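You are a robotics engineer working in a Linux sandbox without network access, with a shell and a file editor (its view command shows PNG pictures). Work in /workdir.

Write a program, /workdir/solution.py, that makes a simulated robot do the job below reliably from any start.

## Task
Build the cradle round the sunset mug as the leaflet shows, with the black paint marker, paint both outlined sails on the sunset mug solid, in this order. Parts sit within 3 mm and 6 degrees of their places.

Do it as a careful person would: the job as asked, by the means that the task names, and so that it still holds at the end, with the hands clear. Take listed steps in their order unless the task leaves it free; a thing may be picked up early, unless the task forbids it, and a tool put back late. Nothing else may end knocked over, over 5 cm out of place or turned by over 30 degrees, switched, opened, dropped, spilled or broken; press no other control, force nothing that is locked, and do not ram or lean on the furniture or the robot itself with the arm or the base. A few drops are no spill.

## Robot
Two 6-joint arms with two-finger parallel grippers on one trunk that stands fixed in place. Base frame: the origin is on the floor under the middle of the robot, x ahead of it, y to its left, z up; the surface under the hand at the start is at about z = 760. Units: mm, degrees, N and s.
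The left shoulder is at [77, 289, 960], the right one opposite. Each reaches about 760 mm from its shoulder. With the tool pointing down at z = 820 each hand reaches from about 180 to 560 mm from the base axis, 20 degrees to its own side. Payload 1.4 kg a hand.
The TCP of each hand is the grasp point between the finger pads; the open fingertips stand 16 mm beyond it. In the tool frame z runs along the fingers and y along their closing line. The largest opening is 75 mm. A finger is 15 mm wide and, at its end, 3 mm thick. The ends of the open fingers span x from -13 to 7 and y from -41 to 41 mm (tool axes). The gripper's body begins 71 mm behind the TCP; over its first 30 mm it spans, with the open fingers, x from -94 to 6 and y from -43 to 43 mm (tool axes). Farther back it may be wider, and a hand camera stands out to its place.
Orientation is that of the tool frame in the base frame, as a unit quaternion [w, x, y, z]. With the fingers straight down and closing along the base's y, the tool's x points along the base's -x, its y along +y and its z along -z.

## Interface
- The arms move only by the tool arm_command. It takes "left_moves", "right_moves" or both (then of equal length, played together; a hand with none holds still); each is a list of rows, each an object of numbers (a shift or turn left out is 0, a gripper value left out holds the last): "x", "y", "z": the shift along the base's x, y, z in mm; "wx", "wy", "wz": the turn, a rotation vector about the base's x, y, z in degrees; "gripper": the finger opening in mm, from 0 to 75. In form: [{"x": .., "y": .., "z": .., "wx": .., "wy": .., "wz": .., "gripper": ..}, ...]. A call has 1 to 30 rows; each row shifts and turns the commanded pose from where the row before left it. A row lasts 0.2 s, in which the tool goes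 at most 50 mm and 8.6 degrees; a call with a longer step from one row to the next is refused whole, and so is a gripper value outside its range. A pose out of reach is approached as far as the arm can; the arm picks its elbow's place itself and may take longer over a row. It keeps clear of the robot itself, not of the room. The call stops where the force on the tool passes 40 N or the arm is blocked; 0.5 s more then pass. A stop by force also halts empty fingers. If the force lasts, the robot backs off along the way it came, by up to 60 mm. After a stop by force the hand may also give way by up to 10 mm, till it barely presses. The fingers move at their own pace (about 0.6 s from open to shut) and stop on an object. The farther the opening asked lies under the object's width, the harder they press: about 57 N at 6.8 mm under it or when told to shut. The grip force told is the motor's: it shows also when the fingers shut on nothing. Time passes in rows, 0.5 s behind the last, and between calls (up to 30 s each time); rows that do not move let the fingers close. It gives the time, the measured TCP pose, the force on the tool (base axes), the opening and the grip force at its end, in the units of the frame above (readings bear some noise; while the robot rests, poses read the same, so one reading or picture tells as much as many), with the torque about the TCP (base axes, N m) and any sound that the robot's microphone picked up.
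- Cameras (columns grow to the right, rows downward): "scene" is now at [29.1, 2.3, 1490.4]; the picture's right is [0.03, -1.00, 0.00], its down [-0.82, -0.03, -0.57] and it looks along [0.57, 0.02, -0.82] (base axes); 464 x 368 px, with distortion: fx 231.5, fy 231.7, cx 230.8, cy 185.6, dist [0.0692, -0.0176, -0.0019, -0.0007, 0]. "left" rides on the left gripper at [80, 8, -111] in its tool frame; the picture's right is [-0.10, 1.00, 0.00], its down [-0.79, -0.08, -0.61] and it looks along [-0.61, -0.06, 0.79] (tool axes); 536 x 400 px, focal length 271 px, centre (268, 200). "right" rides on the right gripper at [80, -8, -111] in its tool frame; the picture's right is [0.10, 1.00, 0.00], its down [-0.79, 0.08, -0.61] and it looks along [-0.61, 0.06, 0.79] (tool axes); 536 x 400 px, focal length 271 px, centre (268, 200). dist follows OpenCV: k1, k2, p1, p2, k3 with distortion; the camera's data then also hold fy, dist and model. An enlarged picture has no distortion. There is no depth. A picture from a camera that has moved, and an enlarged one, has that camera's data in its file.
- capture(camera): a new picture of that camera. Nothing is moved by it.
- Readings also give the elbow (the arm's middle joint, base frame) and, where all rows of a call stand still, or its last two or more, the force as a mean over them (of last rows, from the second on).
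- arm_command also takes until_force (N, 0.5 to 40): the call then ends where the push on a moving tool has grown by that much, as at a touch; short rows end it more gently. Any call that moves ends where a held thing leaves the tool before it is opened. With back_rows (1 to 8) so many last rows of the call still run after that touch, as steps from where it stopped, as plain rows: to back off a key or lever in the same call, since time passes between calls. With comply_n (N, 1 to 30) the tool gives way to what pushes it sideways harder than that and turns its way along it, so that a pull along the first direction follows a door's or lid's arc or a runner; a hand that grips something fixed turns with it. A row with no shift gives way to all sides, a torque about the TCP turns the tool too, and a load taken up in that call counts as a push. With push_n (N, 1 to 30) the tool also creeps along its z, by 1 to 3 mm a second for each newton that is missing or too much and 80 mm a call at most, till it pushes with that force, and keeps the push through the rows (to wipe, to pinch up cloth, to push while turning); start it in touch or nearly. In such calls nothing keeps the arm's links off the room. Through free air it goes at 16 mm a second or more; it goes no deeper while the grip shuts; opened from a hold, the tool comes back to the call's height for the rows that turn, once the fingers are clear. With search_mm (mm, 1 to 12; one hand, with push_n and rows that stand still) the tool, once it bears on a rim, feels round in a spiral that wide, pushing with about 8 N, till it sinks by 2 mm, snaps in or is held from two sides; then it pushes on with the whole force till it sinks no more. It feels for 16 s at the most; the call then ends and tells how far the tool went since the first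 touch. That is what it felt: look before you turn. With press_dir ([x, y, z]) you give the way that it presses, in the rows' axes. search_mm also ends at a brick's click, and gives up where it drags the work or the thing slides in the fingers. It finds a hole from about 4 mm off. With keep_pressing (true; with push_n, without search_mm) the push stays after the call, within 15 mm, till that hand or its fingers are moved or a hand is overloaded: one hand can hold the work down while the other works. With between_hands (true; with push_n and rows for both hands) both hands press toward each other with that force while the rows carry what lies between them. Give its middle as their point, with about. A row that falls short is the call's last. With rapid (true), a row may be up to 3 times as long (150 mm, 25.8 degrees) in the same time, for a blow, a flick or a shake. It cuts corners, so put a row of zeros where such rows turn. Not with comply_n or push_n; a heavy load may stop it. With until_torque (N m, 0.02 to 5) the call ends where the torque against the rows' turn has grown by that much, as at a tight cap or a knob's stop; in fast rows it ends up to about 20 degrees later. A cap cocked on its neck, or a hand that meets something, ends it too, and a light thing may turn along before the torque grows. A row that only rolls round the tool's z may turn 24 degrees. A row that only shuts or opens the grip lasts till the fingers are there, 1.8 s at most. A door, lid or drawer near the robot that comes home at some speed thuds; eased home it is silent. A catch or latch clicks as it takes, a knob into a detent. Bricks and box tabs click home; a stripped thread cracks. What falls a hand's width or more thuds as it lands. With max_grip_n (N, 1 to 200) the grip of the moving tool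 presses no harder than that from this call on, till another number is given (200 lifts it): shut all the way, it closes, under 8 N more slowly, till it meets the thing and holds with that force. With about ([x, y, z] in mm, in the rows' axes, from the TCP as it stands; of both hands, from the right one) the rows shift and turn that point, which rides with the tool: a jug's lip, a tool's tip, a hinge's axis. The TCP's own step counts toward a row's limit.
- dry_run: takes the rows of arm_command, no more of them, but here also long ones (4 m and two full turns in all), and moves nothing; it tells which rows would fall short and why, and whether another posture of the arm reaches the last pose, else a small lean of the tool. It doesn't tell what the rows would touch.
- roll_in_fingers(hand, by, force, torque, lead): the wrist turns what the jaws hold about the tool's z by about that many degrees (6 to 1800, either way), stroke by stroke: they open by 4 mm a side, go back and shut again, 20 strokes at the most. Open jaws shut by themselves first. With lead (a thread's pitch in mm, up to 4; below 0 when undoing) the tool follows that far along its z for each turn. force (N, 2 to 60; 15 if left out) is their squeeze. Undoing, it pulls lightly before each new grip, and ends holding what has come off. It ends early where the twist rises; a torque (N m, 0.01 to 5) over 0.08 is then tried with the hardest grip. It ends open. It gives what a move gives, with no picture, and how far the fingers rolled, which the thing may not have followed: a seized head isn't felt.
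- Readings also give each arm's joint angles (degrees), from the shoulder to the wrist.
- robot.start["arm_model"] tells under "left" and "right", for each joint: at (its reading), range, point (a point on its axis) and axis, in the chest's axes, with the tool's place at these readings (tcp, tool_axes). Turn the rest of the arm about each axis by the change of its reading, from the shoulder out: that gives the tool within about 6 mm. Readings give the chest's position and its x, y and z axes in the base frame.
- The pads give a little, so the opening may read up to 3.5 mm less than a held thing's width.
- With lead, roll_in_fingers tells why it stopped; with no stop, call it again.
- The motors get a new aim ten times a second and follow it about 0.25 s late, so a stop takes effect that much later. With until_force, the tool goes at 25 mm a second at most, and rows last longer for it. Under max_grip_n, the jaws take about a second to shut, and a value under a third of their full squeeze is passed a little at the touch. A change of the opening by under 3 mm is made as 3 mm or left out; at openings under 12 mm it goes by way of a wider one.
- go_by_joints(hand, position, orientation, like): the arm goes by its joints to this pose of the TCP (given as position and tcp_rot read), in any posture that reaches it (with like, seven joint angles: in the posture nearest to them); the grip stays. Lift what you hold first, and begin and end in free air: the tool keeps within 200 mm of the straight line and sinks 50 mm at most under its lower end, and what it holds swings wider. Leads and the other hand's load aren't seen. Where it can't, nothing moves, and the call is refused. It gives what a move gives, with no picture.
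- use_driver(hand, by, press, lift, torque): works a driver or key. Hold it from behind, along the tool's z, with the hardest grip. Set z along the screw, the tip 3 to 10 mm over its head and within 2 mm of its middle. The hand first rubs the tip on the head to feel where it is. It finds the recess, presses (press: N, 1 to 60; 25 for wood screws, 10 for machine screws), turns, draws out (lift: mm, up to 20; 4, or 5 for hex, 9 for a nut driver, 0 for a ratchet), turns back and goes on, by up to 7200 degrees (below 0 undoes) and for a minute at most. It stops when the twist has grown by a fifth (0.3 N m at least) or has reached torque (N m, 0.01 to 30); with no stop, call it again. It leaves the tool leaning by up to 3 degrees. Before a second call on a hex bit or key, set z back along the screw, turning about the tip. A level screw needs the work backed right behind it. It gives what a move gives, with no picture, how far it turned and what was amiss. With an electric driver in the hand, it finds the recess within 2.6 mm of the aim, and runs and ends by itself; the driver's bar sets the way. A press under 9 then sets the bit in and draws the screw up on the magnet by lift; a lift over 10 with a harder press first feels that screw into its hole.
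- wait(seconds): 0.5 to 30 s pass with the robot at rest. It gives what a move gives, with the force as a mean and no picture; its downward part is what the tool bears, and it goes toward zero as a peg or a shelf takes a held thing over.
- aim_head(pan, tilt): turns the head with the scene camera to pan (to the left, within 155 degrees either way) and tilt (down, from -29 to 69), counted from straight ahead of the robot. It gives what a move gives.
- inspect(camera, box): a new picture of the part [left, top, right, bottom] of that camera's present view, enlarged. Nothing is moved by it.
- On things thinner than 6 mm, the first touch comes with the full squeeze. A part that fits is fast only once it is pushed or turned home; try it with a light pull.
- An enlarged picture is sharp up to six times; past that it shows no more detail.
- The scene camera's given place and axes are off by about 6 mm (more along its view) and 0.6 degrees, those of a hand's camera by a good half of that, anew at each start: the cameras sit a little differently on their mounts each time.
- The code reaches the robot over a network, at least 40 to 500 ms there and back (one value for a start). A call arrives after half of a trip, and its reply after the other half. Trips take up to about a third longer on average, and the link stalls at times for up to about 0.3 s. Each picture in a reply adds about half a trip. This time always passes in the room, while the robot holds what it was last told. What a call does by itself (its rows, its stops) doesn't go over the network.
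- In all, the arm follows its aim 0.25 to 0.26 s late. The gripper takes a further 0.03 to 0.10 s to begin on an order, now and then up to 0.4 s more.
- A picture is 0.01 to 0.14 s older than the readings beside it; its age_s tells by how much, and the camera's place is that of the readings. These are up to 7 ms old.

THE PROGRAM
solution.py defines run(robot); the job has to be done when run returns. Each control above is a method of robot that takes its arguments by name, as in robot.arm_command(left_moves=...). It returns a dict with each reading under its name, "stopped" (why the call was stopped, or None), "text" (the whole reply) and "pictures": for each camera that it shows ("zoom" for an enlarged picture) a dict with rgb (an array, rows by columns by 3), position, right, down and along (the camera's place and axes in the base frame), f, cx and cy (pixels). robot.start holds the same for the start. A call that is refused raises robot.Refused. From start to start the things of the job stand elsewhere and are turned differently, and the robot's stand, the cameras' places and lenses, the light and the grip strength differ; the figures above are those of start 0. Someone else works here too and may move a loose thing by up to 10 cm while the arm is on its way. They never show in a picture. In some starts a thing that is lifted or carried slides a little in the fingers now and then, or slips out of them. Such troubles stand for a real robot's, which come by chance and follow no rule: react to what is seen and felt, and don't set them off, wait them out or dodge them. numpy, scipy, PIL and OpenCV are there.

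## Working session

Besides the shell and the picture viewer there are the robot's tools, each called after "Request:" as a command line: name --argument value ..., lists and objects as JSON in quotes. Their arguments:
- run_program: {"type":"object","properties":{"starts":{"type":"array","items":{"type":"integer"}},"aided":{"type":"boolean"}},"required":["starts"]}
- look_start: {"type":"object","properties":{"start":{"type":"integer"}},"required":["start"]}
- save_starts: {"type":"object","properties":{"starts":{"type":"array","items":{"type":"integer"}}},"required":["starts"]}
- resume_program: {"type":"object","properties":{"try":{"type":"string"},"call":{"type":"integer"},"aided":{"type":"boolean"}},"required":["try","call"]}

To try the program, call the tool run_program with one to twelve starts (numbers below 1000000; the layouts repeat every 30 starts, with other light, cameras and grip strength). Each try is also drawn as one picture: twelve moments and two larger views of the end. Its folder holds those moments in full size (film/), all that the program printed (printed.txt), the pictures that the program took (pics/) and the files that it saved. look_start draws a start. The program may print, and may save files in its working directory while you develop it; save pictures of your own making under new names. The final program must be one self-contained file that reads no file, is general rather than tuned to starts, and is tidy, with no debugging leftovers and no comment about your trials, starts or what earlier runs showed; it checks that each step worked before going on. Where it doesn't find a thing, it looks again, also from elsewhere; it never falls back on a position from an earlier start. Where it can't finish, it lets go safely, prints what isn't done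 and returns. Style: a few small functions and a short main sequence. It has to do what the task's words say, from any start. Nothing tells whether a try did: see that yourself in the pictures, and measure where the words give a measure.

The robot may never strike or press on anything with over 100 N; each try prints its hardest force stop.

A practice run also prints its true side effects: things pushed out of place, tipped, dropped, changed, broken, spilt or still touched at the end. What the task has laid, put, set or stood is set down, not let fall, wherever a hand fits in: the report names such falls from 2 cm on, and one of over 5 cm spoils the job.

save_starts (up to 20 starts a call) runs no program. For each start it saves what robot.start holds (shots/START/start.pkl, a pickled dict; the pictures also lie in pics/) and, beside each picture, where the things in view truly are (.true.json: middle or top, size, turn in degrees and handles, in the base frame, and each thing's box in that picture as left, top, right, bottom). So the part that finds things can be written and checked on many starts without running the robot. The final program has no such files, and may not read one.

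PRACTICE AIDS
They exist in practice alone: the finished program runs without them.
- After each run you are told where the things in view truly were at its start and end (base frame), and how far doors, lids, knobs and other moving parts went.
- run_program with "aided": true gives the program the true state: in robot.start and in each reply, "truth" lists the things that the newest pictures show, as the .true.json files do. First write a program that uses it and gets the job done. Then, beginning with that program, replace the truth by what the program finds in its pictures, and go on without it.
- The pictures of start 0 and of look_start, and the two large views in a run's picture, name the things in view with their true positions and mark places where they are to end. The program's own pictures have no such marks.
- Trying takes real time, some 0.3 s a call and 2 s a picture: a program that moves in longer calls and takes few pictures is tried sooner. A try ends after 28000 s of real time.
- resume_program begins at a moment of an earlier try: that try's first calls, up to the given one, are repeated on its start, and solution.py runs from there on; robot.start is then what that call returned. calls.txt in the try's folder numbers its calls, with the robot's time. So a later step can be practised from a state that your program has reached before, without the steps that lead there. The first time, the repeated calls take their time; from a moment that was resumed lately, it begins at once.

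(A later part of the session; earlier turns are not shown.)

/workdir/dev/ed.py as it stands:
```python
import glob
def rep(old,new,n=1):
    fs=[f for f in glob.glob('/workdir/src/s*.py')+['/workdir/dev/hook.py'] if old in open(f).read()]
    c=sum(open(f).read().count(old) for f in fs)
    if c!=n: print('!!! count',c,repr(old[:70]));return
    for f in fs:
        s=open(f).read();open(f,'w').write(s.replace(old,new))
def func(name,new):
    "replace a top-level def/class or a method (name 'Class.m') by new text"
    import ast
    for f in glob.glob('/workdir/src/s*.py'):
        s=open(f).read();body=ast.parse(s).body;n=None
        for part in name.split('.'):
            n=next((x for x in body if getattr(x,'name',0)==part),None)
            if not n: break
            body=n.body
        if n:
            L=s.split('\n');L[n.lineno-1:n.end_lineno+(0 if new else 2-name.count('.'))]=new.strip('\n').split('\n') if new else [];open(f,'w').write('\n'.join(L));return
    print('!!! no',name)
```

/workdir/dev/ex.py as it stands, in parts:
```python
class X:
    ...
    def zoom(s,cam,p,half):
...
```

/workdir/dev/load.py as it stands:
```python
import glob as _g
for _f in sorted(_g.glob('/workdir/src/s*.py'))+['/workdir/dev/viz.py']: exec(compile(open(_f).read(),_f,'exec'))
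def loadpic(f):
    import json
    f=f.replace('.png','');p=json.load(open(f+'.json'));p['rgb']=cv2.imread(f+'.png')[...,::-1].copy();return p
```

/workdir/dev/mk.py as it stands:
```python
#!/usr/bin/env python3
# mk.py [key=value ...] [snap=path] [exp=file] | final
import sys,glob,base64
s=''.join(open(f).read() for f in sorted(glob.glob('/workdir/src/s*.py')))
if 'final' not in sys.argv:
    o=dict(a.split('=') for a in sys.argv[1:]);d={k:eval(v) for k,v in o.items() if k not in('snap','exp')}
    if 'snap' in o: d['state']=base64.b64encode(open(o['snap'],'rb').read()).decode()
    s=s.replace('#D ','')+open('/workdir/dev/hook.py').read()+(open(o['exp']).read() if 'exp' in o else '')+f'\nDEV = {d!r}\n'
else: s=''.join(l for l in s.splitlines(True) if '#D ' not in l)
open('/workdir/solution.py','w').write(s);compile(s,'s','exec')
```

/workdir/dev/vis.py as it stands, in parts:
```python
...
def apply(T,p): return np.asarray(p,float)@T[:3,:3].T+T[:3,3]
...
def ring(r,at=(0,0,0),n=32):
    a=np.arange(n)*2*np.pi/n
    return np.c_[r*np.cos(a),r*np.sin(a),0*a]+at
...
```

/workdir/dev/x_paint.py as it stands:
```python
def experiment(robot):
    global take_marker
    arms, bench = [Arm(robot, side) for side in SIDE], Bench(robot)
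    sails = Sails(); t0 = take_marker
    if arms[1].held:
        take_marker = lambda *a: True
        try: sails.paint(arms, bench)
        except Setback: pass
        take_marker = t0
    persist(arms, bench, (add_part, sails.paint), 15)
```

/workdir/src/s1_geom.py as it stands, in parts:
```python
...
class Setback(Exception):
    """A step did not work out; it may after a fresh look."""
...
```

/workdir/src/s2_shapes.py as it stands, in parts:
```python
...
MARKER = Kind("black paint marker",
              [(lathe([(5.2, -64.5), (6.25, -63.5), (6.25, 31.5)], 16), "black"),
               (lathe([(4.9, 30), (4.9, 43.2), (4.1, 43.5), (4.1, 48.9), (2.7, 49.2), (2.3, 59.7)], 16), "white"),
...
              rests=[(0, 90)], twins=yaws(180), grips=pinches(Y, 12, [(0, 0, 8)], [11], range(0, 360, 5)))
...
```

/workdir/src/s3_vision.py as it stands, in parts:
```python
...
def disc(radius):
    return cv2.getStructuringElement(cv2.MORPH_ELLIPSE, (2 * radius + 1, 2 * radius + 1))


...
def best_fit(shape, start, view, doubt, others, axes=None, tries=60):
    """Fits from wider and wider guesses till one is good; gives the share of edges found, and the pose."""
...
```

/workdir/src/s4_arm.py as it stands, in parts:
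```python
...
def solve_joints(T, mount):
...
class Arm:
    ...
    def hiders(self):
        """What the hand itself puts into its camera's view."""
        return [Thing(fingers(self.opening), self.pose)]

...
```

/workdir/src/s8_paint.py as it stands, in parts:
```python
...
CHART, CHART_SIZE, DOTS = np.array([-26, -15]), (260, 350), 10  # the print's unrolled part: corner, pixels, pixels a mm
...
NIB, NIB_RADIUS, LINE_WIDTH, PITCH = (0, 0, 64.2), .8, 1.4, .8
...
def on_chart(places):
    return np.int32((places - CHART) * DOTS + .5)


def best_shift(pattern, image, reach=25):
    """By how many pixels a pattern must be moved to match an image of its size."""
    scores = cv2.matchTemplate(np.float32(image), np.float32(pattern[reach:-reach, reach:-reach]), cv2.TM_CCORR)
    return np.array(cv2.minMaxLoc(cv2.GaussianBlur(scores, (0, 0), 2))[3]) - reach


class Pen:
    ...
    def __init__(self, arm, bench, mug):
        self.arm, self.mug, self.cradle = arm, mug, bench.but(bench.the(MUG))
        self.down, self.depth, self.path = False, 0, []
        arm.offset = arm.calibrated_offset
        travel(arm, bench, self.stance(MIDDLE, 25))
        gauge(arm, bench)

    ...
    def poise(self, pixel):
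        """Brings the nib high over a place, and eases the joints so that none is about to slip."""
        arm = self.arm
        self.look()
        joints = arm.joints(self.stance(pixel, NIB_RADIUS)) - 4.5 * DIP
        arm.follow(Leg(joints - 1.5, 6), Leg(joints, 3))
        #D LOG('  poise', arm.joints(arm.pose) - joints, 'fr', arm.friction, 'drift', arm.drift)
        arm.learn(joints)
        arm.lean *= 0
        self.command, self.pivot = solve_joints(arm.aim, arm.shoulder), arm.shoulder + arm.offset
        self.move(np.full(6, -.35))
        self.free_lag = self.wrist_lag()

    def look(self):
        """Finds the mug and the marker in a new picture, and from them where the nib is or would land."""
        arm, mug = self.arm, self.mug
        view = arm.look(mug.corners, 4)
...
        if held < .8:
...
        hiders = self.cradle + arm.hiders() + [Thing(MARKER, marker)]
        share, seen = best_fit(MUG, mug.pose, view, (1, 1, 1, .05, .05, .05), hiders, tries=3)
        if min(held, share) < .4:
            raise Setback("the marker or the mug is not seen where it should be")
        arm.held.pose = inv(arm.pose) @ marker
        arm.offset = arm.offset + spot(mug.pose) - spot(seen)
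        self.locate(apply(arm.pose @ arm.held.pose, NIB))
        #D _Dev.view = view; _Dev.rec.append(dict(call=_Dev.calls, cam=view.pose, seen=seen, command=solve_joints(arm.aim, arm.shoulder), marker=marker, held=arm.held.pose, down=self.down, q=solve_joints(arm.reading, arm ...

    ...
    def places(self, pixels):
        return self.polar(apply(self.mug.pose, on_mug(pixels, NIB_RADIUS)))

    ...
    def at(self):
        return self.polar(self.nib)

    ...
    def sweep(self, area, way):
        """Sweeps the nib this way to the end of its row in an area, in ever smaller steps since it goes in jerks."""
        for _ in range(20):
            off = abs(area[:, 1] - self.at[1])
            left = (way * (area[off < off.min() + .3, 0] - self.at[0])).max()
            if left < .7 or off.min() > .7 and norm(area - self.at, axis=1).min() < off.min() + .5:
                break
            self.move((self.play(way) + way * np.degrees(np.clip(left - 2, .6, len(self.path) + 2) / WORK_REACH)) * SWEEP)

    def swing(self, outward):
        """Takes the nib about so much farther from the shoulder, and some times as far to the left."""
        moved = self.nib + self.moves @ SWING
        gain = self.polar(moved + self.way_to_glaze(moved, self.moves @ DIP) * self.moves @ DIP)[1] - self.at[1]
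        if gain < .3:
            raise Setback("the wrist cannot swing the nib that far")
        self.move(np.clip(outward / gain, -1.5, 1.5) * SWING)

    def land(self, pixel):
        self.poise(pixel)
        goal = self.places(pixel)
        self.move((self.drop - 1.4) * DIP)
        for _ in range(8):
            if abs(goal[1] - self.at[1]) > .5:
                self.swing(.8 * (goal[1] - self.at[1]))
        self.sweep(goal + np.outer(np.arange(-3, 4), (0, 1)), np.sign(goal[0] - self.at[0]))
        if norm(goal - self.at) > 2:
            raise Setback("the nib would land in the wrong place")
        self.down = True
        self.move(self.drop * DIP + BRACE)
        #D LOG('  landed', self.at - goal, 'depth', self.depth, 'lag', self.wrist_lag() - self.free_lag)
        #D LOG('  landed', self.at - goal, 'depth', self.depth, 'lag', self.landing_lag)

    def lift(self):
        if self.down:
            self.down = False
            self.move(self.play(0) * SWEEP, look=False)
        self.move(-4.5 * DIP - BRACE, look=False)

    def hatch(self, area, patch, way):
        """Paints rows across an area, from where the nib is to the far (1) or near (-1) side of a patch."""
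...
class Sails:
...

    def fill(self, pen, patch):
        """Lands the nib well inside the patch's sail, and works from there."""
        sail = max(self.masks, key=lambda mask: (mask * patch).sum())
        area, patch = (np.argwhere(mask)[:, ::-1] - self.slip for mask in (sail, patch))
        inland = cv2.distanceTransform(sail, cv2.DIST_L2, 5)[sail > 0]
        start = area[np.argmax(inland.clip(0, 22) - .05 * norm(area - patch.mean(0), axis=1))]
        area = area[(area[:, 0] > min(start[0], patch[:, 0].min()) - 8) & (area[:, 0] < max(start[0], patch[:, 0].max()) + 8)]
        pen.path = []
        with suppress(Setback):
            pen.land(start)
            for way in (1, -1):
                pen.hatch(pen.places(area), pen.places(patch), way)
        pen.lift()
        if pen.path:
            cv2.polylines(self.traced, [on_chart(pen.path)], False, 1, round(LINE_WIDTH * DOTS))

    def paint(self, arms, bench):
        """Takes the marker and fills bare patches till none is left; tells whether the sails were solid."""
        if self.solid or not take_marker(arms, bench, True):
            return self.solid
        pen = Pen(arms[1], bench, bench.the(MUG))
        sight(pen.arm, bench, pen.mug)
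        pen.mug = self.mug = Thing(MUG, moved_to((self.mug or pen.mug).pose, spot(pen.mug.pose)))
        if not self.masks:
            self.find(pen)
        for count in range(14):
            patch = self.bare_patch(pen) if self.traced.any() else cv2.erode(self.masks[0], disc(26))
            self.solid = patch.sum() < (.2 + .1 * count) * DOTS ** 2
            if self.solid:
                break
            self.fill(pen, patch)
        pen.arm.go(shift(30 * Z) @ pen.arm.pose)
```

```bash
cd /workdir/dev; ls ../runs/037_start19 ../runs/037_start19/pics | tr '\n' ' '; python3 - <<'E'
from load import *
import pickle,glob
rec=pickle.load(open('../runs/037_start19/rec.pkl','rb')); print([(r['call'],np.round(r['shares'],2).tolist(),r['q'].round()) for r in rec])
fs=sorted(glob.glob('../runs/037_start19/v05*'))[-4:]+sorted(glob.glob('../runs/037_start19/pics/*zoom.png'))[-7:-5]
ims=[cv2.resize(cv2.imread(f),(480,360)) for f in fs]
cv2.imwrite('../pics/m.png',np.vstack([np.hstack(ims[:3]),np.hstack(ims[3:])]))
E
```

```text
../runs/037_start19: calls.txt chart0.png film film.png log.txt pics printed.txt rec.pkl snap0483.pkl snap0492e.pkl solution.py v0490_map.jpg v0492_exmarker.jpg v0495_marker.jpg v0502_marker.jpg v0505_marker.jpg v0506_mug.jpg v0511_chart.jpg v0511_pen.jpg  ../runs/037_start19/pics: 537_zoom.json 537_zoom.png 538_scene.json 538_scene.png 539_zoom.json 539_zoom.png 540_zoom.json 540_zoom.png 541_zoom.json 541_zoom.png 542_zoom.json 542_zoom.png 543_zoom.json 543_zoom.png 544_zoom.json 544_zoom.png 546_zoom.json 546_zoom.png 549_zoom.json 549_zoom.png 556_zoom.json 556_zoom.png 559_zoom.json 559_zoom.png 560_zoom.json 560_zoom.png 561_zoom.json 561_zoom.png 564_zoom.json 564_zoom.png 565_zoom.json 565_zoom.png 566_zoom.json 566_zoom.png 570_zoom.json 570_zoom.png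 572_zoom.json 572_zoom.png 574_zoom.json 574_zoom.png 576_zoom.json 576_zoom.png 578_zoom.json 578_zoom.png 581_zoom.json 581_zoom.png 583_zoom.json 583_zoom.png [(507, [0.94, 0.73], array([ 15., -26., 144.,  19.,   4., -73.])), (510, [0.75, 0.7], array([ 15., -24., 149.,   8.,   4., -73.]))]
```

View /workdir/pics/m.png

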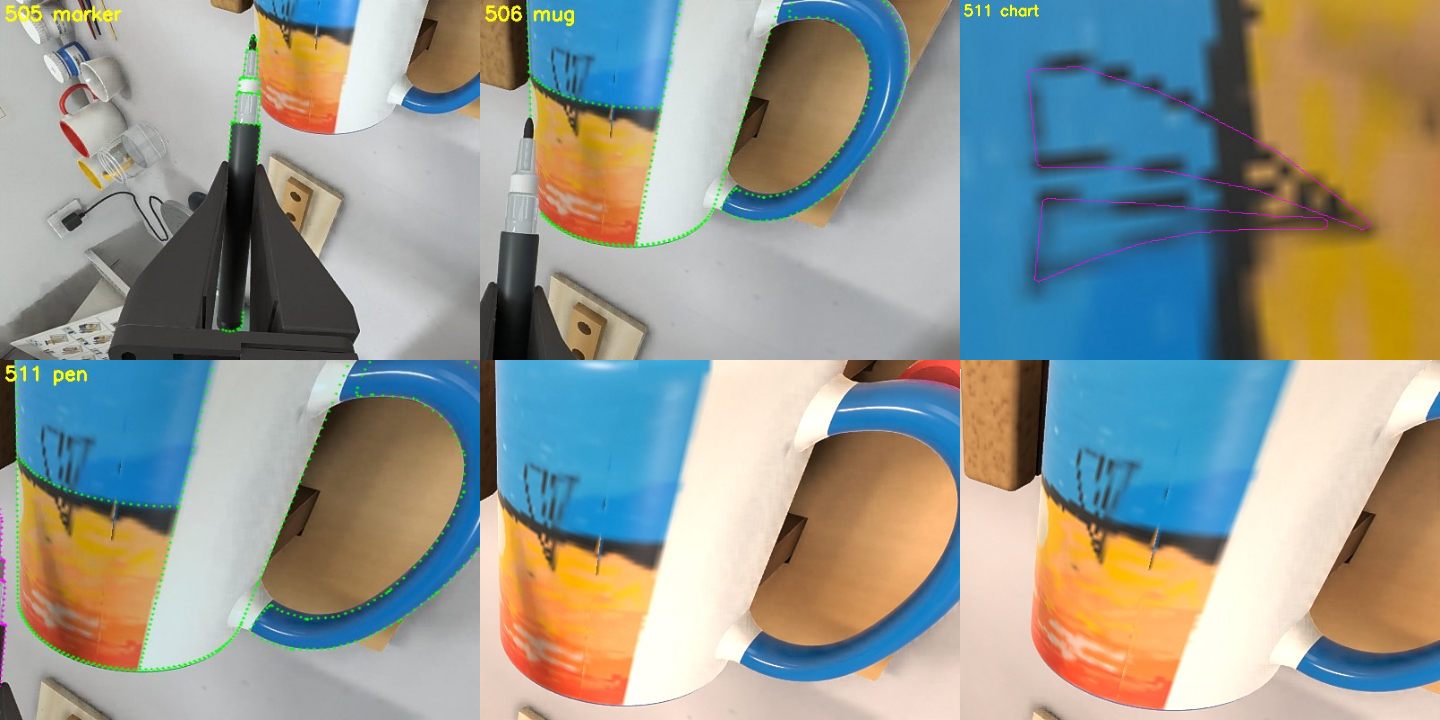

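```bash
cd /workdir/dev; python3 - <<'E'
from ed import *
rep("""        view = arm.look(mug.corners, 4)
        held, marker = best_fit(MARKER, arm.pose @ arm.held.pose, view, (1, .3, 1, .5, 2, .5), arm.hiders(), arm.pose, 6)
        if held < .8:
            held, marker = best_fit(MARKER, arm.pose @ arm.held.pose, view, (3, .3, 3, .5, 6, .5), arm.hiders(), arm.pose)
""","""        before = arm.pose @ arm.held.pose
        view = arm.look(np.vstack([mug.corners, apply(before, ring(8, 20 * Z, 4))]), 4)
        held, marker = best_fit(MARKER, before, view, (.3, .1, .3, .2, .4, .2), arm.hiders(), arm.pose, 2)
        if held < .78:
            held, marker = best_fit(MARKER, before, view, (3, .3, 3, .5, 6, .5), arm.hiders(), arm.pose)
""")
rep("""    def land(self, pixel):
        self.poise(pixel)
        goal = self.places(pixel)
""","""    def land(self, goal):
""")
rep("""        pen.path = []
        with suppress(Setback):
            pen.land(start)
""","""        pen.poise(start)
        with suppress(Setback):
            pen.land(pen.places(start))
""")
rep("""        self.command, self.pivot = solve_joints(arm.aim, arm.shoulder), arm.shoulder + arm.offset
""","""        self.command, self.pivot, self.path = solve_joints(arm.aim, arm.shoulder), arm.shoulder + arm.offset, []
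""")
rep("self.down, self.depth, self.path = False, 0, []","self.down, self.depth = False, 0")
E
python3 mk.py snap=../runs/035_start19/snap0483.pkl exp=x_paint.py setbacks=5 until=2600
```

```text
(no output)
```

Request:
resume_program --try "035_start19" --call 483

```text
start 19: the program ran to its end; ended at 1171 s after 48 calls; force stops 0; side effects: none; picture: runs/038_start19/film.png
truly, at the start (base frame, mm): vee block middle [415.0, 131.0, 792.0], turned -94.0 degrees; vee block middle [466.0, 128.0, 792.0], turned -94.0 degrees; stop peg middle [436.0, 52.0, 802.0], turned -94.0 degrees; stop peg middle [433.0, 8.0, 802.0], turned -94.0 degrees; stop peg middle [430.0, -36.0, 802.0], turned -94.0 degrees; hand rest middle [424.0, 227.0, 803.0], turned 82.0 degrees; cork pad middle [381.0, 279.0, 776.0], turned 96.0 degrees; sunset mug middle [590.0, -115.0, 792.0], turned -83.0 degrees; black paint marker middle [445.0, -153.0, 766.0], turned 155.0 degrees; hair dryer middle [553.0, 455.0, 789.0], turned -152.0 degrees; small ware board middle [439.0, 111.0, 770.0], turned -94.0 degrees; cradle base middle [575.0, -305.0, 771.0], turned -90.0 degrees; hair dryer switch middle [598.0, 446.0, 805.0], slid to -0.0 (shut 0.0, open 16.0); cap of the black marker middle [532.0, -460.0, 766.0], turned -53.0 degrees
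truly, at the end (base frame, mm): vee block middle [385.0, -252.0, 795.0], turned -177.0 degrees; vee block middle [388.0, -313.0, 795.0], turned 3.0 degrees; stop peg middle [383.0, -226.0, 805.0], turned 57.0 degrees; stop peg middle [331.0, -316.0, 805.0], turned -80.0 degrees; cork pad middle [458.0, -293.0, 842.0], turned 3.0 degrees; sunset mug middle [365.0, -283.0, 844.0], turned 3.0 degrees; black paint marker middle [372.0, -245.0, 920.0], turned 13.0 degrees; nib of the black marker middle [390.0, -297.0, 886.0], slid to -0.0 (shut 0.0, open 3.0); cradle base middle [393.0, -283.0, 771.0], turned 3.0 degrees; cap of the grey marker middle [670.0, -457.0, 770.0], turned -50.0 degrees; small ware board middle [440.0, 112.0, 770.0], turned -93.0 degrees; hair dryer middle [553.0, 455.0, 789.0], turned -152.0 degrees; grey paint marker middle [711.0, -422.0, 770.0], turned -50.0 degrees; white paint marker middle [713.0, -442.0, 770.0], turned 130.0 degrees; marker tray middle [715.0, -436.0, 767.0], turned -140.0 degrees; cap of the peach marker middle [693.0, -483.0, 770.0], turned -50.0 degrees
truly, parts that move: hair dryer switch slides from 0 (shut) to 16 (open) mm: -0 at the start, -0 to -0 on the way, -0 at the end; nib of the black marker slides from 0 (shut) to 3 (open) mm: -0 at the start, -0 to -0 on the way, -0 at the end
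rsist
    if all(stage(arms, bench) for stage in stages):
       ~~~^^^^^^^^^^^^^^^^^^^^^^^^^^^^^^^^^^^^^^^^
  File "solution.py", line 1653, in <genexpr>
    if all(stage(arms, bench) for stage in stages):
           ~~~~~^^^^^^^^^^^^^
  File "solution.py", line 1631, in paint
    self.fill(pen, patch)
    ~~~~~~~~~^^^^^^^^^^^^
  File "solution.py", line 1610, in fill
    pen.land(pen.places(start))
    ~~~~~~~~^^^^^^^^^^^^^^^^^^^
  File "solution.py", line 1546, in land
    LOG('  landed', self.at - goal, 'depth', self.depth, 'lag', self.landing_lag)
                                                                ^^^^^^^^^^^^^^^^
AttributeError: 'Pen' object has no attribute 'landing_lag'

clock 1170.0 calls 531
```

```bash
cd /workdir/dev; ./pl 38 19
```

```text
511 1143s outline [1 -3] | 531 1170s [-0.5 -2.3] d-1.89 lag 0.70 | 531 1170s ^^^^^^ File "solution.py", line 1818, in experiment persist(arms, benc | 
ok
```

```bash
cd /workdir/dev; sed -i "/#D LOG('  landed'.*self.landing_lag)/d" ../src/s8_paint.py; grep -n "#D" ../src/s8_paint.py | cut -c1-60; python3 mk.py snap=../runs/035_start19/snap0483.pkl exp=x_paint.py setbacks=5 until=2600
```

```text
56:        #D LOG('  poise', arm.joints(arm.pose) - joints, 
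78:        #D _Dev.view = view; _Dev.rec.append(dict(call=_D
161:        #D LOG('  landed', self.at - goal, 'depth', self
194:        #D _Dev.zoom = view
203:        #D LOG('outline', by); _chart(self, pen)
213:        #D LOG('bare', [round(float((bare * m).sum() / m
```

Request:
resume_program --try "035_start19" --call 483

```text
start 19: the program ran to its end; ended at 2601 s after 1322 calls; force stops 0; side effects: none; picture: runs/039_start19/film.png
truly, at the start (base frame, mm): vee block middle [415.0, 131.0, 792.0], turned -94.0 degrees; vee block middle [466.0, 128.0, 792.0], turned -94.0 degrees; stop peg middle [436.0, 52.0, 802.0], turned -94.0 degrees; stop peg middle [433.0, 8.0, 802.0], turned -94.0 degrees; stop peg middle [430.0, -36.0, 802.0], turned -94.0 degrees; hand rest middle [424.0, 227.0, 803.0], turned 82.0 degrees; cork pad middle [381.0, 279.0, 776.0], turned 96.0 degrees; sunset mug middle [590.0, -115.0, 792.0], turned -83.0 degrees; black paint marker middle [445.0, -153.0, 766.0], turned 155.0 degrees; hair dryer middle [553.0, 455.0, 789.0], turned -152.0 degrees; small ware board middle [439.0, 111.0, 770.0], turned -94.0 degrees; cradle base middle [575.0, -305.0, 771.0], turned -90.0 degrees; hair dryer switch middle [598.0, 446.0, 805.0], slid to -0.0 (shut 0.0, open 16.0); cap of the black marker middle [532.0, -460.0, 766.0], turned -53.0 degrees
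truly, at the end (base frame, mm): vee block middle [385.0, -253.0, 795.0], turned -177.0 degrees; vee block middle [388.0, -313.0, 795.0], turned 3.0 degrees; stop peg middle [383.0, -226.0, 805.0], turned 57.0 degrees; stop peg middle [331.0, -317.0, 805.0], turned -80.0 degrees; cork pad middle [458.0, -293.0, 842.0], turned 3.0 degrees; sunset mug middle [366.0, -284.0, 844.0], turned 3.0 degrees; black paint marker middle [369.0, -232.0, 918.0], turned 16.0 degrees; nib of the black marker middle [388.0, -285.0, 887.0], slid to -0.0 (shut 0.0, open 3.0); cradle base middle [393.0, -283.0, 771.0], turned 3.0 degrees; small ware board middle [440.0, 112.0, 770.0], turned -93.0 degrees; cap of the grey marker middle [670.0, -457.0, 770.0], turned -50.0 degrees; hair dryer middle [553.0, 455.0, 789.0], turned -152.0 degrees; grey paint marker middle [711.0, -422.0, 770.0], turned -50.0 degrees; white paint marker middle [713.0, -442.0, 770.0], turned 130.0 degrees; marker tray middle [715.0, -436.0, 767.0], turned -140.0 degrees; cap of the peach marker middle [693.0, -483.0, 770.0], turned -50.0 degrees
truly, parts that move: hair dryer switch slides from 0 (shut) to 16 (open) mm: -0 at the start, -0 to -0 on the way, -0 at the end; nib of the black marker slides from 0 (shut) to 3 (open) mm: -0 at the start, -0 to 0.8 on the way, -0 at the end
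ABORT time
clock 2600.4 calls 1805
```

```bash
cd /workdir/dev; ./pl 39 19
```

```text
511 1142s outline [0 -2] | 533 1171s [-2. -2.7] d-1.85 lag 0.47 | 762 1414s [0.609, 0.999] slip [-9 -7] | 780 1438s [-1. -0.3] d-1.57 lag 0.72 | 1209 1915s [0.003, 0.981] slip [-10 -5] | 1229 1941s [-0.9 0.4] d-1.45 lag 0.96 | 1682 2464s [0.009, 0.0] slip [-10 -3] | 1702 2491s [-1.3 0.1] d-2.43 lag 0.75 | 
ok
```

View /workdir/pics/m.png

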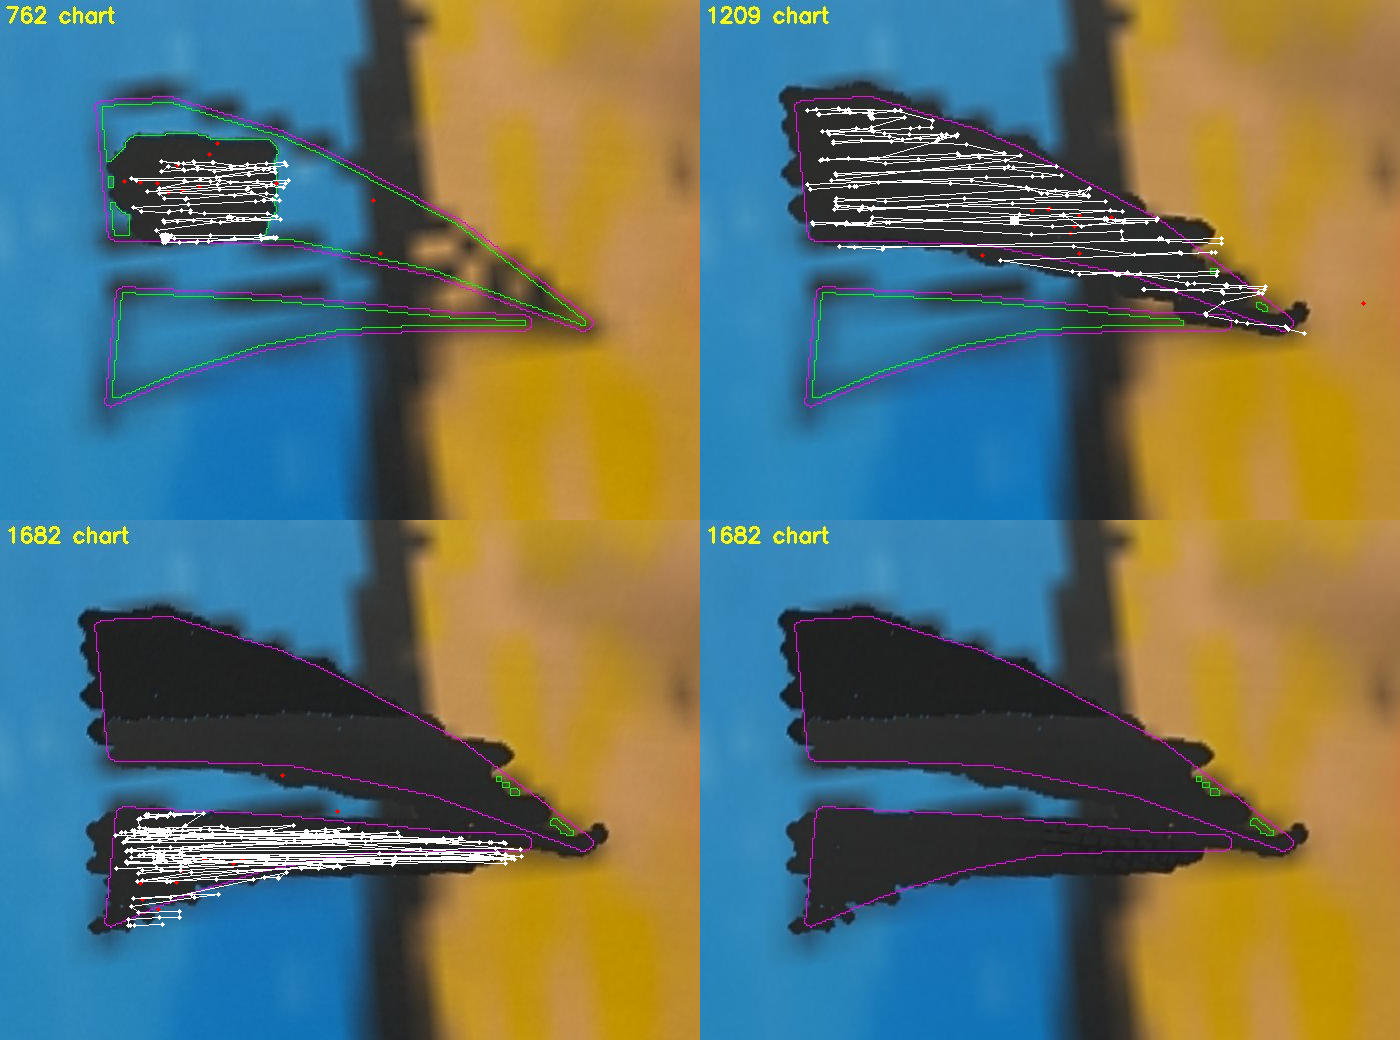

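```bash
cd /workdir/dev; python3 - <<'E'
from load import *
import pickle,glob
rec=pickle.load(open('../runs/039_start19/rec.pkl','rb'))
d=[r for r in rec if r['down']]; L=np.array([r['command']-r['q'] for r in d]); print(np.percentile(L,[0,5,50,95,100],axis=0)); print([d[k]['call'] for k in L[:,1:3].sum(1).argsort()[-5:]])
print('depth',[round(r['depth'],1) for r in d[::25]]); print([apply(r['held'],NIB).round(1).tolist() for r in rec[::70]])
fs=sorted(glob.glob('../runs/039_start19/pics/*.png'),key=lambda f:int(f.split('/')[-1].split('_')[0]))[-1::-17][:4][::-1]
ims=[cv2.resize(cv2.imread(f)[20:220,0:200],(340,340),interpolation=cv2.INTER_CUBIC) for f in fs]
cv2.imwrite('../pics/m.png',np.hstack(ims))
E
```

```text
[[-0.29 -1.03  0.03  0.86 -0.96 -0.07]
 [-0.07 -0.95  0.24  1.   -0.67  0.2 ]
 [ 0.64 -0.79  0.52  1.27 -0.17  0.63]
 [ 1.39 -0.65  1.09  1.61  0.51  0.94]
 [ 1.61 -0.56  1.2   1.79  0.84  1.25]]
[1417, 1415, 1405, 1423, 1431]
depth [np.float64(-1.8), np.float64(-2.0), np.float64(-1.7), np.float64(-2.1), np.float64(-1.2), np.float64(-1.9), np.float64(-1.7), np.float64(-2.2), np.float64(-1.6), np.float64(-1.1), np.float64(-2.2), np.float64(-1.8), np.float64(-1.7), np.float64(-1.3), np.float64(-1.6), np.float64(-1.5), np.float64(-1.7), np.float64(-1.5), np.float64(-2.6), np.float64(-1.6), np.float64(-1.9), np.float64(-1.9)]
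[[51.3, 0.1, 36.0], [51.0, 0.3, 36.2], [51.1, 0.3, 36.0], [51.1, 0.4, 36.1], [51.2, 0.4, 35.8], [51.4, 0.2, 35.5], [51.5, 0.2, 35.2], [51.7, 0.2, 34.6], [51.7, 0.2, 34.5]]
```

View /workdir/pics/m.png

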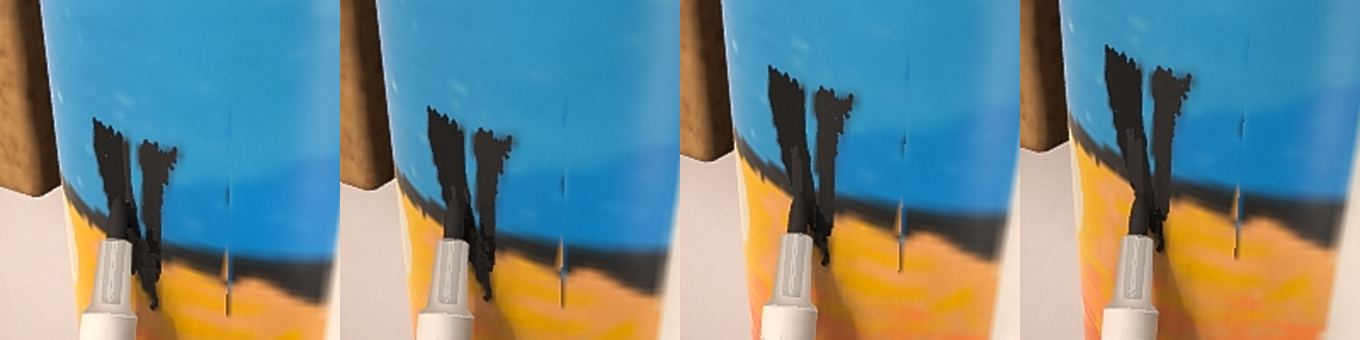

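```bash
cd /workdir/dev; python3 - <<'E'
from ed import *
func('Pen.hatch','''    def hatch(self, patch, spine, way):
        """Paints rows from where the nib is to the far (1) or near (-1) side of a patch, on the way keeping to the spine."""
        area = np.vstack([patch, spine])
        for _ in range(30):
            if norm(area - self.at, axis=1).min() > 5:
                raise Setback("the nib has left the sail")
            self.sweep(area, way)
            self.sweep(area, -way)
            left = (way * (patch[:, 1] - self.at[1])).max()
            if left < .3:
                break
            self.swing(way * min(PITCH, left))

    def cover(self, patch, spine):
        nearer = patch[patch[:, 1] < self.at[1] - .3]
        self.hatch(patch, spine, 1)
        if len(nearer):
            self.hatch(nearer, spine, -1)
''')
func('Sails.fill','''    def fill(self, pen, patch):
        """Lands the nib well inside the patch's sail, and works from there."""
        sail = max(self.masks, key=lambda mask: (mask * patch).sum())
        inland = cv2.distanceTransform(sail, cv2.DIST_L2, 5)
        spine = sail * cv2.dilate(np.uint8(inland > .99 * inland.max(1, keepdims=True)), np.ones((1, 45)))
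        area, spine, patch = (np.argwhere(mask)[:, ::-1] - self.slip for mask in (sail, spine, patch))
        start = area[np.argmax(inland[sail > 0].clip(0, 22) - .05 * norm(area - patch.mean(0), axis=1))]
        pen.poise(start)
        with suppress(Setback):
            pen.land(pen.places(start))
            pen.cover(pen.places(patch), pen.places(spine))
        pen.lift()
        if pen.path:
            cv2.polylines(self.traced, [on_chart(pen.path)], False, 1, round(LINE_WIDTH * DOTS))
''')
rep("if left < .7 or off.min()","if left < .9 or off.min()")
rep("(.2 + .1 * count) * DOTS ** 2","(.6 + .12 * count) * DOTS ** 2")
rep("cv2.GaussianBlur(scores, (0, 0), 2)","cv2.GaussianBlur(scores, (0, 0), 4)")
rep("cv2.erode(self.masks[0], disc(26))","cv2.erode(self.masks[0], disc(25))")
E
sed -n '/^49[0-9] /,/^67[0-9] /p' ../runs/035_start1/log.txt | grep -E "PICK|miss|SETBACK|grasped|examined" | sed 's/\.\([] ]\)/\1/g; s/ off .*//' | cut -c1-135 | sed -n '1,12p;40,60p'; echo; grep -A70 "SEATED rest" ../runs/035_start9/log.txt | grep -E "PICK|miss|SETBACK|grasped|examined|refit" | sed 's/\.\([] ]\)/\1/g; s/ off .*//' | cut -c1-135 | head -24; grep -n "PAD" ../src/s2_shapes.py
```

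```text
501 1064s examined pad [1.2 -0 -0 -4.6 -10.9 -0.3]
501 1064s PICK pad left cost 10.70 w 22 gc 0.32 final False [584.7 204.7 773 ] tilt 11.86 at [-9 -0 0] q [-4 60 63 47 -2 -79] put [310 
506 1087s miss [-2.5 2.4 7 ] over 0.00 F [-4.5, 1.4, 4.6]
507 1091s miss [-1.9 3.6 6.2] over 0.00 F [-5.6, 2.6, 5.3]
508 1096s miss [0.4 4.2 11.5] over 0.00 F [-2.3, 2.1, 6.8]
509 1100s miss [-2.2 2 9.8] over 0.00 F [-13.3, 2.9, 6.4]
512 1105s SETBACK the fingers missed the cork pad
523 1122s examined pad [0.1 -0.1 -0.1 -1.2 -1.1 -0.4]
523 1122s PICK pad left cost 10.13 w 22 gc 0.32 final False [584.7 204.9 773 ] tilt 11.11 at [-9 -0 0] q [-4 61 62 49 -1 -80] put [310 
528 1144s miss [-2.4 1.6 8 ] over 0.00 F [-1.4, 1.5, 2.9]
529 1148s miss [-0.9 2.4 8.2] over 0.00 F [-5.8, 2.0, 4.7]
530 1152s miss [-2 1.5 10 ] over 0.00 F [-4.7, 2.8, 6.3]
614 1382s miss [-16.6 -0 7.8] over 0.00 F [5.4, -2.7, 5.1]
616 1390s miss [-19.4 -1.7 7.3] over 0.00 F [8.3, -4.3, 6.8]
619 1399s SETBACK the fingers missed the cork pad
630 1419s examined pad [1.8 0.3 -0.3 -5.1 -11.7 0.5]
630 1419s PICK pad left cost 9.96 w 54 gc 0.32 final False [571.8 211.5 772.8] tilt 12.73 at [-9 0 5] q [-9 66 49 54 -1 8] put [310 0 7
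635 1440s miss [-36.1 -0.1 8 ] over 0.00 F [-2.7, 1.3, 19.3]
636 1446s miss [-36.1 -0.1 7.6] over 0.00 F [4.5, -0.3, 19.0]
637 1451s miss [-36.4 -0 7.6] over 0.00 F [1.7, -0.4, 20.3]
638 1457s miss [-36.6 0.5 8 ] over 0.00 F [-1.6, 0.5, 19.9]
641 1464s SETBACK the fingers missed the cork pad
652 1482s examined pad [0.7 0.2 0.4 -3.6 -9 0.4]
652 1482s PICK pad left cost 9.89 w 22 gc 0.32 final False [570.7 210.2 773.1] tilt 11.94 at [-9 -0 0] q [-3 57 69 45 -3 -77] put [310 
657 1504s miss [-1 1.9 3.5] over 0.00 F [-2.7, 0.9, 3.6]
658 1509s miss [0.1 0.5 3.6] over 0.00 F [-2.7, 2.0, 3.5]
659 1513s miss [0.2 -0.8 3.5] over 0.00 F [-4.7, 1.7, 4.5]
660 1518s miss [2.2 -0.7 3.6] over 0.00 F [-2.2, 1.4, 4.2]
661 1519s grasped 21.20 [2.3 -0.9 1.9 0 -0.4 -0.1]

449 911s examined pad [-7.3 -9.9 4.8 6.8 -163.5 1.8]
449 911s PICK pad left cost 8.23 w 26 gc 1.18 final False [440.4 293.4 785.8] tilt 6.53 at [0 2 17] q [0 51 74 63 -3 0] put [290 0 771]
452 920s refit pad 0.79 213 [-1.7 0.5 3.7 -0.7 1.5 -2.3]
453 925s miss [1.4 1.6 2.4] over 0.00 F [-0.7, -0.1, 2.1]
454 929s miss [0.5 1.3 0.2] over 0.00 F [0.6, -0.6, 0.4]
458 936s SETBACK the fingers missed the cork pad
468 949s examined pad [-11.7 -9.7 4.5 -138.3 -9.5 -12.4]
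468 949s PICK pad left cost 7.86 w 54 gc 0.32 final False [435.8 292 785.5] tilt 14.38 at [-5 0 13] q [-13 32 109 33 12 77] put [290 0 
471 961s refit pad 0.69 307 [6.5 0.8 0.9 -7.8 -1.6 2.7]
472 968s miss [0.6 1.1 0.9] over 0.00 F [-0.2, 0.1, 1.8]
476 974s SETBACK the fingers missed the cork pad
487 994s examined pad [-8.6 -1.9 15 -10.8 -9.1 -7.5]
487 994s PICK pad right cost 5.05 w 54 gc 0.03 final True [445.2 76.3 796 ] tilt 22.48 at [-1 0 10] q [56 63 56 60 -22 -113] put [466.8
491 1009s SETBACK the cork pad is not seen where it should be
491 1009s refit pad 0.23 249 [17.6 8.4 0.2 0 0.8 6 ]
503 1030s examined pad [-2.1 0.2 3.5 -1.8 0.2 -3.5]
503 1030s PICK pad right cost 5.54 w 54 gc 0.03 final True [443.1 76 799.5] tilt 23.41 at [-1 0 10] q [56 65 51 65 -23 -111] put [466.8
507 1045s SETBACK the cork pad is not seen where it should be
507 1045s refit pad 0.10 250 [2.6 -6.4 0.3 -0.7 1 3 ]
519 1066s examined pad [7.8 1.7 -7.5 74.4 -24.3 -161 ]
519 1066s PICK pad right cost 4.97 w 26 gc 0.32 final True [450.9 77.3 791.9] tilt 40.56 at [0 0 14] q [57 55 76 23 -34 -35] put [466.8
522 1074s refit pad 0.70 179 [14 4 -7.7 1.2 -7.6 0.7]
523 1081s miss [-2.9 5 11 ] over 0.00 F [-5.5, -4.4, 3.7]
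524 1085s miss [0.3 2 10.6] over 0.00 F [-6.7, -5.1, 5.3]
184:PAD_SOCKET = -153
186:                            (block(31, 60, 9, 20, PAD_SOCKET), "amber")])
196:PAD = Kind("cork pad", [(cushion(26, 54, -1, 11, 3), "amber"), (block(14, 36, -11, 0), "amber")],
214:           Step(PAD, REST, shift(0, 0, 36), 9, (0, -15, 0))]
```

```bash
cd /workdir/dev; ./v 4 .65 35/1:501expad,505pad,652expad,663pad 35/9:449expad,452pad,468expad,487expad; sed -n '/^class Kind/,$p' ../src/s2_shapes.py
```

```text
class Kind(Shape):
    """A shape with the ways it rests, the turns that leave it unchanged and the ways to hold it."""

    def __init__(self, name, lofts, borders=(), rests=((0, 0),), twins=yaws(360), grips=(), weight=0.):
        super().__init__(lofts, borders)
        self.name, self.twins, self.weight = name, np.array(twins), weight
        self.rests = [turn("xyz", *angles) for angles in rests]
        self.grips = Grip(*(np.array([g[k] for g in grips]) for k in range(4)))
        self.points = self.skin(6 + self.radius / 10)


def mug_lofts():
    foot = [(34.7 + 6.3 * np.sin(a), -41.2 - 6.3 * np.cos(a)) for a in np.radians([0, 30, 60, 90])]
    body = lathe(foot + [(41, -5), (41, 30), (41, 45.7), (40.4, 47.1), (39, 47.7)], 48)
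    handle = [at + ring(1, 0, 12)[:, :2] @ (3.8 * unit(at - 50 * X), 6.6 * Y) for at in HANDLE]
    return [(body, ["white"] * 3 + ["blue", "sunset", "red", "blue", "blue"]), (handle, "blue")]


def mug_borders():
    """The foot ring, the lip, and the print's lower end, horizon and side."""
    out, around = (np.array([turn("z", a)[:3, 0] for a in np.linspace(end, 360 - end, 40)]) for end in (50, 0))
    return [border(35.8 * around - 47.5 * Z, -Z, "pale"), border(32.2 * around[::-1] - 47.5 * Z, -Z, "pale"),
            border(41 * around[::-1] + 45.7 * Z, around[::-1], "blue"),
            border(39 * out[::-1] - 45.7 * Z, unit(out[::-1] - Z), "blue"), border(41 * out[:22] - 7.8 * Z, out[:22], "blue"),
            border(41 * out[0] + np.outer((-41, 45.7), Z), out[0], "blue sunset red amber")]


def handle_pinches():
    """Upright fingers get deepest on the sloping handle; it turns into line with them as it is lifted."""
    def rolled(tool, k, roll):
        return shift(HANDLE[k]) @ turn("z", roll) @ shift(-HANDLE[k]) @ tool
    return [Grip(rolled(g.pick, k, roll), rolled(g.hold, k, -3) @ shift(-3 * Z), 9, shallow + 3 * (7 - k) ** 2 + (a / 22) ** 4)
            for k, (roll, shallow), a in product((4, 5, 6, 7), ((0, 20), (13, 2), (21, 0)), range(-49, 50, 7))
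            for g in pinches(np.cross(Y, HANDLE[k + 1] - HANDLE[k - 1]), 9, [HANDLE[k]], [10.5], [a])]


def peg_pinches():
    """Grips near the upper end, but none in which the hand's camera sees the peg end on."""
    return [Grip(g.pick @ shift(-aside * X), g.hold @ shift(-aside * X), 14, g.cost + aside / 3) for aside in (0, 2.5)
            for g in pinches(Y, 14, [(0, 0, 23)], (6, 12.5)) if g.hold[1, 1] > 0 and abs(g.hold[2, :3] @ SIGHT) < .95]


def vee_lofts():
    def slab(low, high):
        return [[(x, -8, low(z)), (x, 8, low(z)), (x, 8, high(z)), (x, -8, high(z))] for x, z in ((-33, 22), (0, 0), (33, 22))]
    return [(slab(lambda z: -22, lambda z: z - 2.2), "brown"), (slab(lambda z: z - 2.2, lambda z: z), "amber brown")]


BASE = Kind("cradle base", [(block(146, 170, 4, 22), "amber")],
            [hole(rim + 22 * Z, "amber") for rim in
             (rect(17.6, 67.6, (-29, 7, 0)), rect(17.6, 67.6, (31, 7, 0)), rect(51.6, 25.6, (-12, -63, 0)),
              ring(7.8, (-56.8, 7, 0)), ring(7.8, (56.8, 7, 0)), ring(7.8, (-31, 64, 0)))],
            grips=pinches(Y, 9.2, [(-12, -80.4, 21)], [12], range(-40, 41, 10)) + pinches(X, 42.4, [(1, 3, 18.5)], [12], (-20, 0, 20)))
PAD_SOCKET = -153
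BOARD = Kind("ware board", [(block(350, 100, 0, 10), "pale"), (block(120, 30, 9, 20, 105), "amber"),
                            (block(31, 60, 9, 20, PAD_SOCKET), "amber")])
MUG = Kind("sunset mug", mug_lofts(), mug_borders(), rests=[(90, 0, -26), (-90, 0, 26)], grips=handle_pinches(), weight=3.3)
PEG = Kind("stop peg", [(lathe([(6, -32), (7, -31), (7, 31), (6, 32)]), "red")], rests=[(0, 0), (90, 0)],
           twins=[turn("x", flip) @ T for flip in (0, 180) for T in yaws(15)], grips=peg_pinches())
VEE = Kind("vee block", vee_lofts(), rests=[(0, 0), (90, 0), (0, 90), (180, 0)], twins=yaws(180),
           grips=pinches(X, 66, [(0, 0, 9)]) + pinches(Y, 16, [(0, 0, -6), (21, 0, 4)]))
REST = Kind("hand rest", [(block(24, 50, -33, 33), "brown")],
            [hole(rect(15.6, 37.6, 33 * Z), "brown"), border(rect(24, 50, 18 * Z)[[0, 1, 2, 3, 0]], (X, Y, -X, -Y, X), "brown")],
            rests=[(0, 0), (90, 0), (0, 90), (180, 0)], twins=yaws(180), weight=.5,
            grips=[g for axis, width in ((X, 24), (Y, 50)) for g in pinches(axis, width, [(0, 0, 21), (0, 0, -15)])])
PAD = Kind("cork pad", [(cushion(26, 54, -1, 11, 3), "amber"), (block(14, 36, -11, 0), "amber")],
           rests=[(0, 0), (0, 49), (0, 90), (180, 0)], twins=yaws(180),
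           grips=pinches(Y, 54, [(0, 0, 5)]) + pinches(X, 26, [(0, 0, 5)]) + pinches(Z, 22, [(0, 0, 0)]))
MARKER = Kind("black paint marker",
              [(lathe([(5.2, -64.5), (6.25, -63.5), (6.25, 31.5)], 16), "black"),
               (lathe([(4.9, 30), (4.9, 43.2), (4.1, 43.5), (4.1, 48.9), (2.7, 49.2), (2.3, 59.7)], 16), "white"),
               (lathe([(1.6, 58.7), (1.55, 61.4), (1.1, 63.8), (.45, 65)], 16), "black")],
              rests=[(0, 90)], twins=yaws(180), grips=pinches(Y, 12, [(0, 0, 8)], [11], range(0, 360, 5)))

# Each part's place on its host, how deep it sinks in, the side to come from and how far off it may end.
Step = namedtuple("Step", "kind host place depth away play", defaults=[4.5])
LEAFLET = [Step(VEE, BASE, shift(31, 7, 35) @ turn("z", 90), 9, (0, 0, 0)),
           Step(VEE, BASE, shift(-29, 7, 35) @ turn("z", 90), 9, (0, 0, 0)),
           Step(PEG, BASE, shift(-31, 64, 45), 9, (0, 10, 0)),
           Step(MUG, BASE, frame(Z, X, (0, 7, 84)), 0, (0, 0, 25), 9),
           Step(PEG, BASE, shift(56.8, 7, 45), 9, (30, 0, 0)),
           Step(PEG, BASE, shift(-56.8, 7, 45), 9, (-30, 0, 0)),
           Step(REST, BASE, shift(-12, -63, 46) @ turn("z", 90), 9, (0, -15, 0)),
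           Step(PAD, REST, shift(0, 0, 36), 9, (0, -15, 0))]

FINGER = [rect(x1 - x0, thick, ((x0 + x1) / 2, thick / 2, z)) for z, x0, x1, thick in
          ((-71, -94, 8, 22), (-50, -94, 8, 22), (-34, -53, 7.5, 16), (-12, -32, 7, 7.5), (16, -6, 6.5, 2.8))]
WRIST = Shape([(loft, "black") for loft in (block(104, 96, -110, -62, -44), block(60, 60, -240, -110, -44),
                                            block(90, 30, -135, -119, 30), block(40, 46, -143, -103, 88))])
PLATE = Shape([(block(380, 900, 785, 878), "black")])


def fingers(opening, levels=FINGER):
    right = [level + (0, opening / 2, 0) for level in levels]
    return Shape([(right, "black"), ([level[::-1] * (1, -1, 1) for level in right], "black")])


class Thing:
    """A shape somewhere; seat is the leaflet's step in which it was seen to sit."""

    def __init__(self, kind, pose, lost=False):
        self.kind, self.pose, self.lost, self.seat = kind, pose, lost, None

    @property
    def corners(self):
        return apply(self.pose, self.kind.corners)
```

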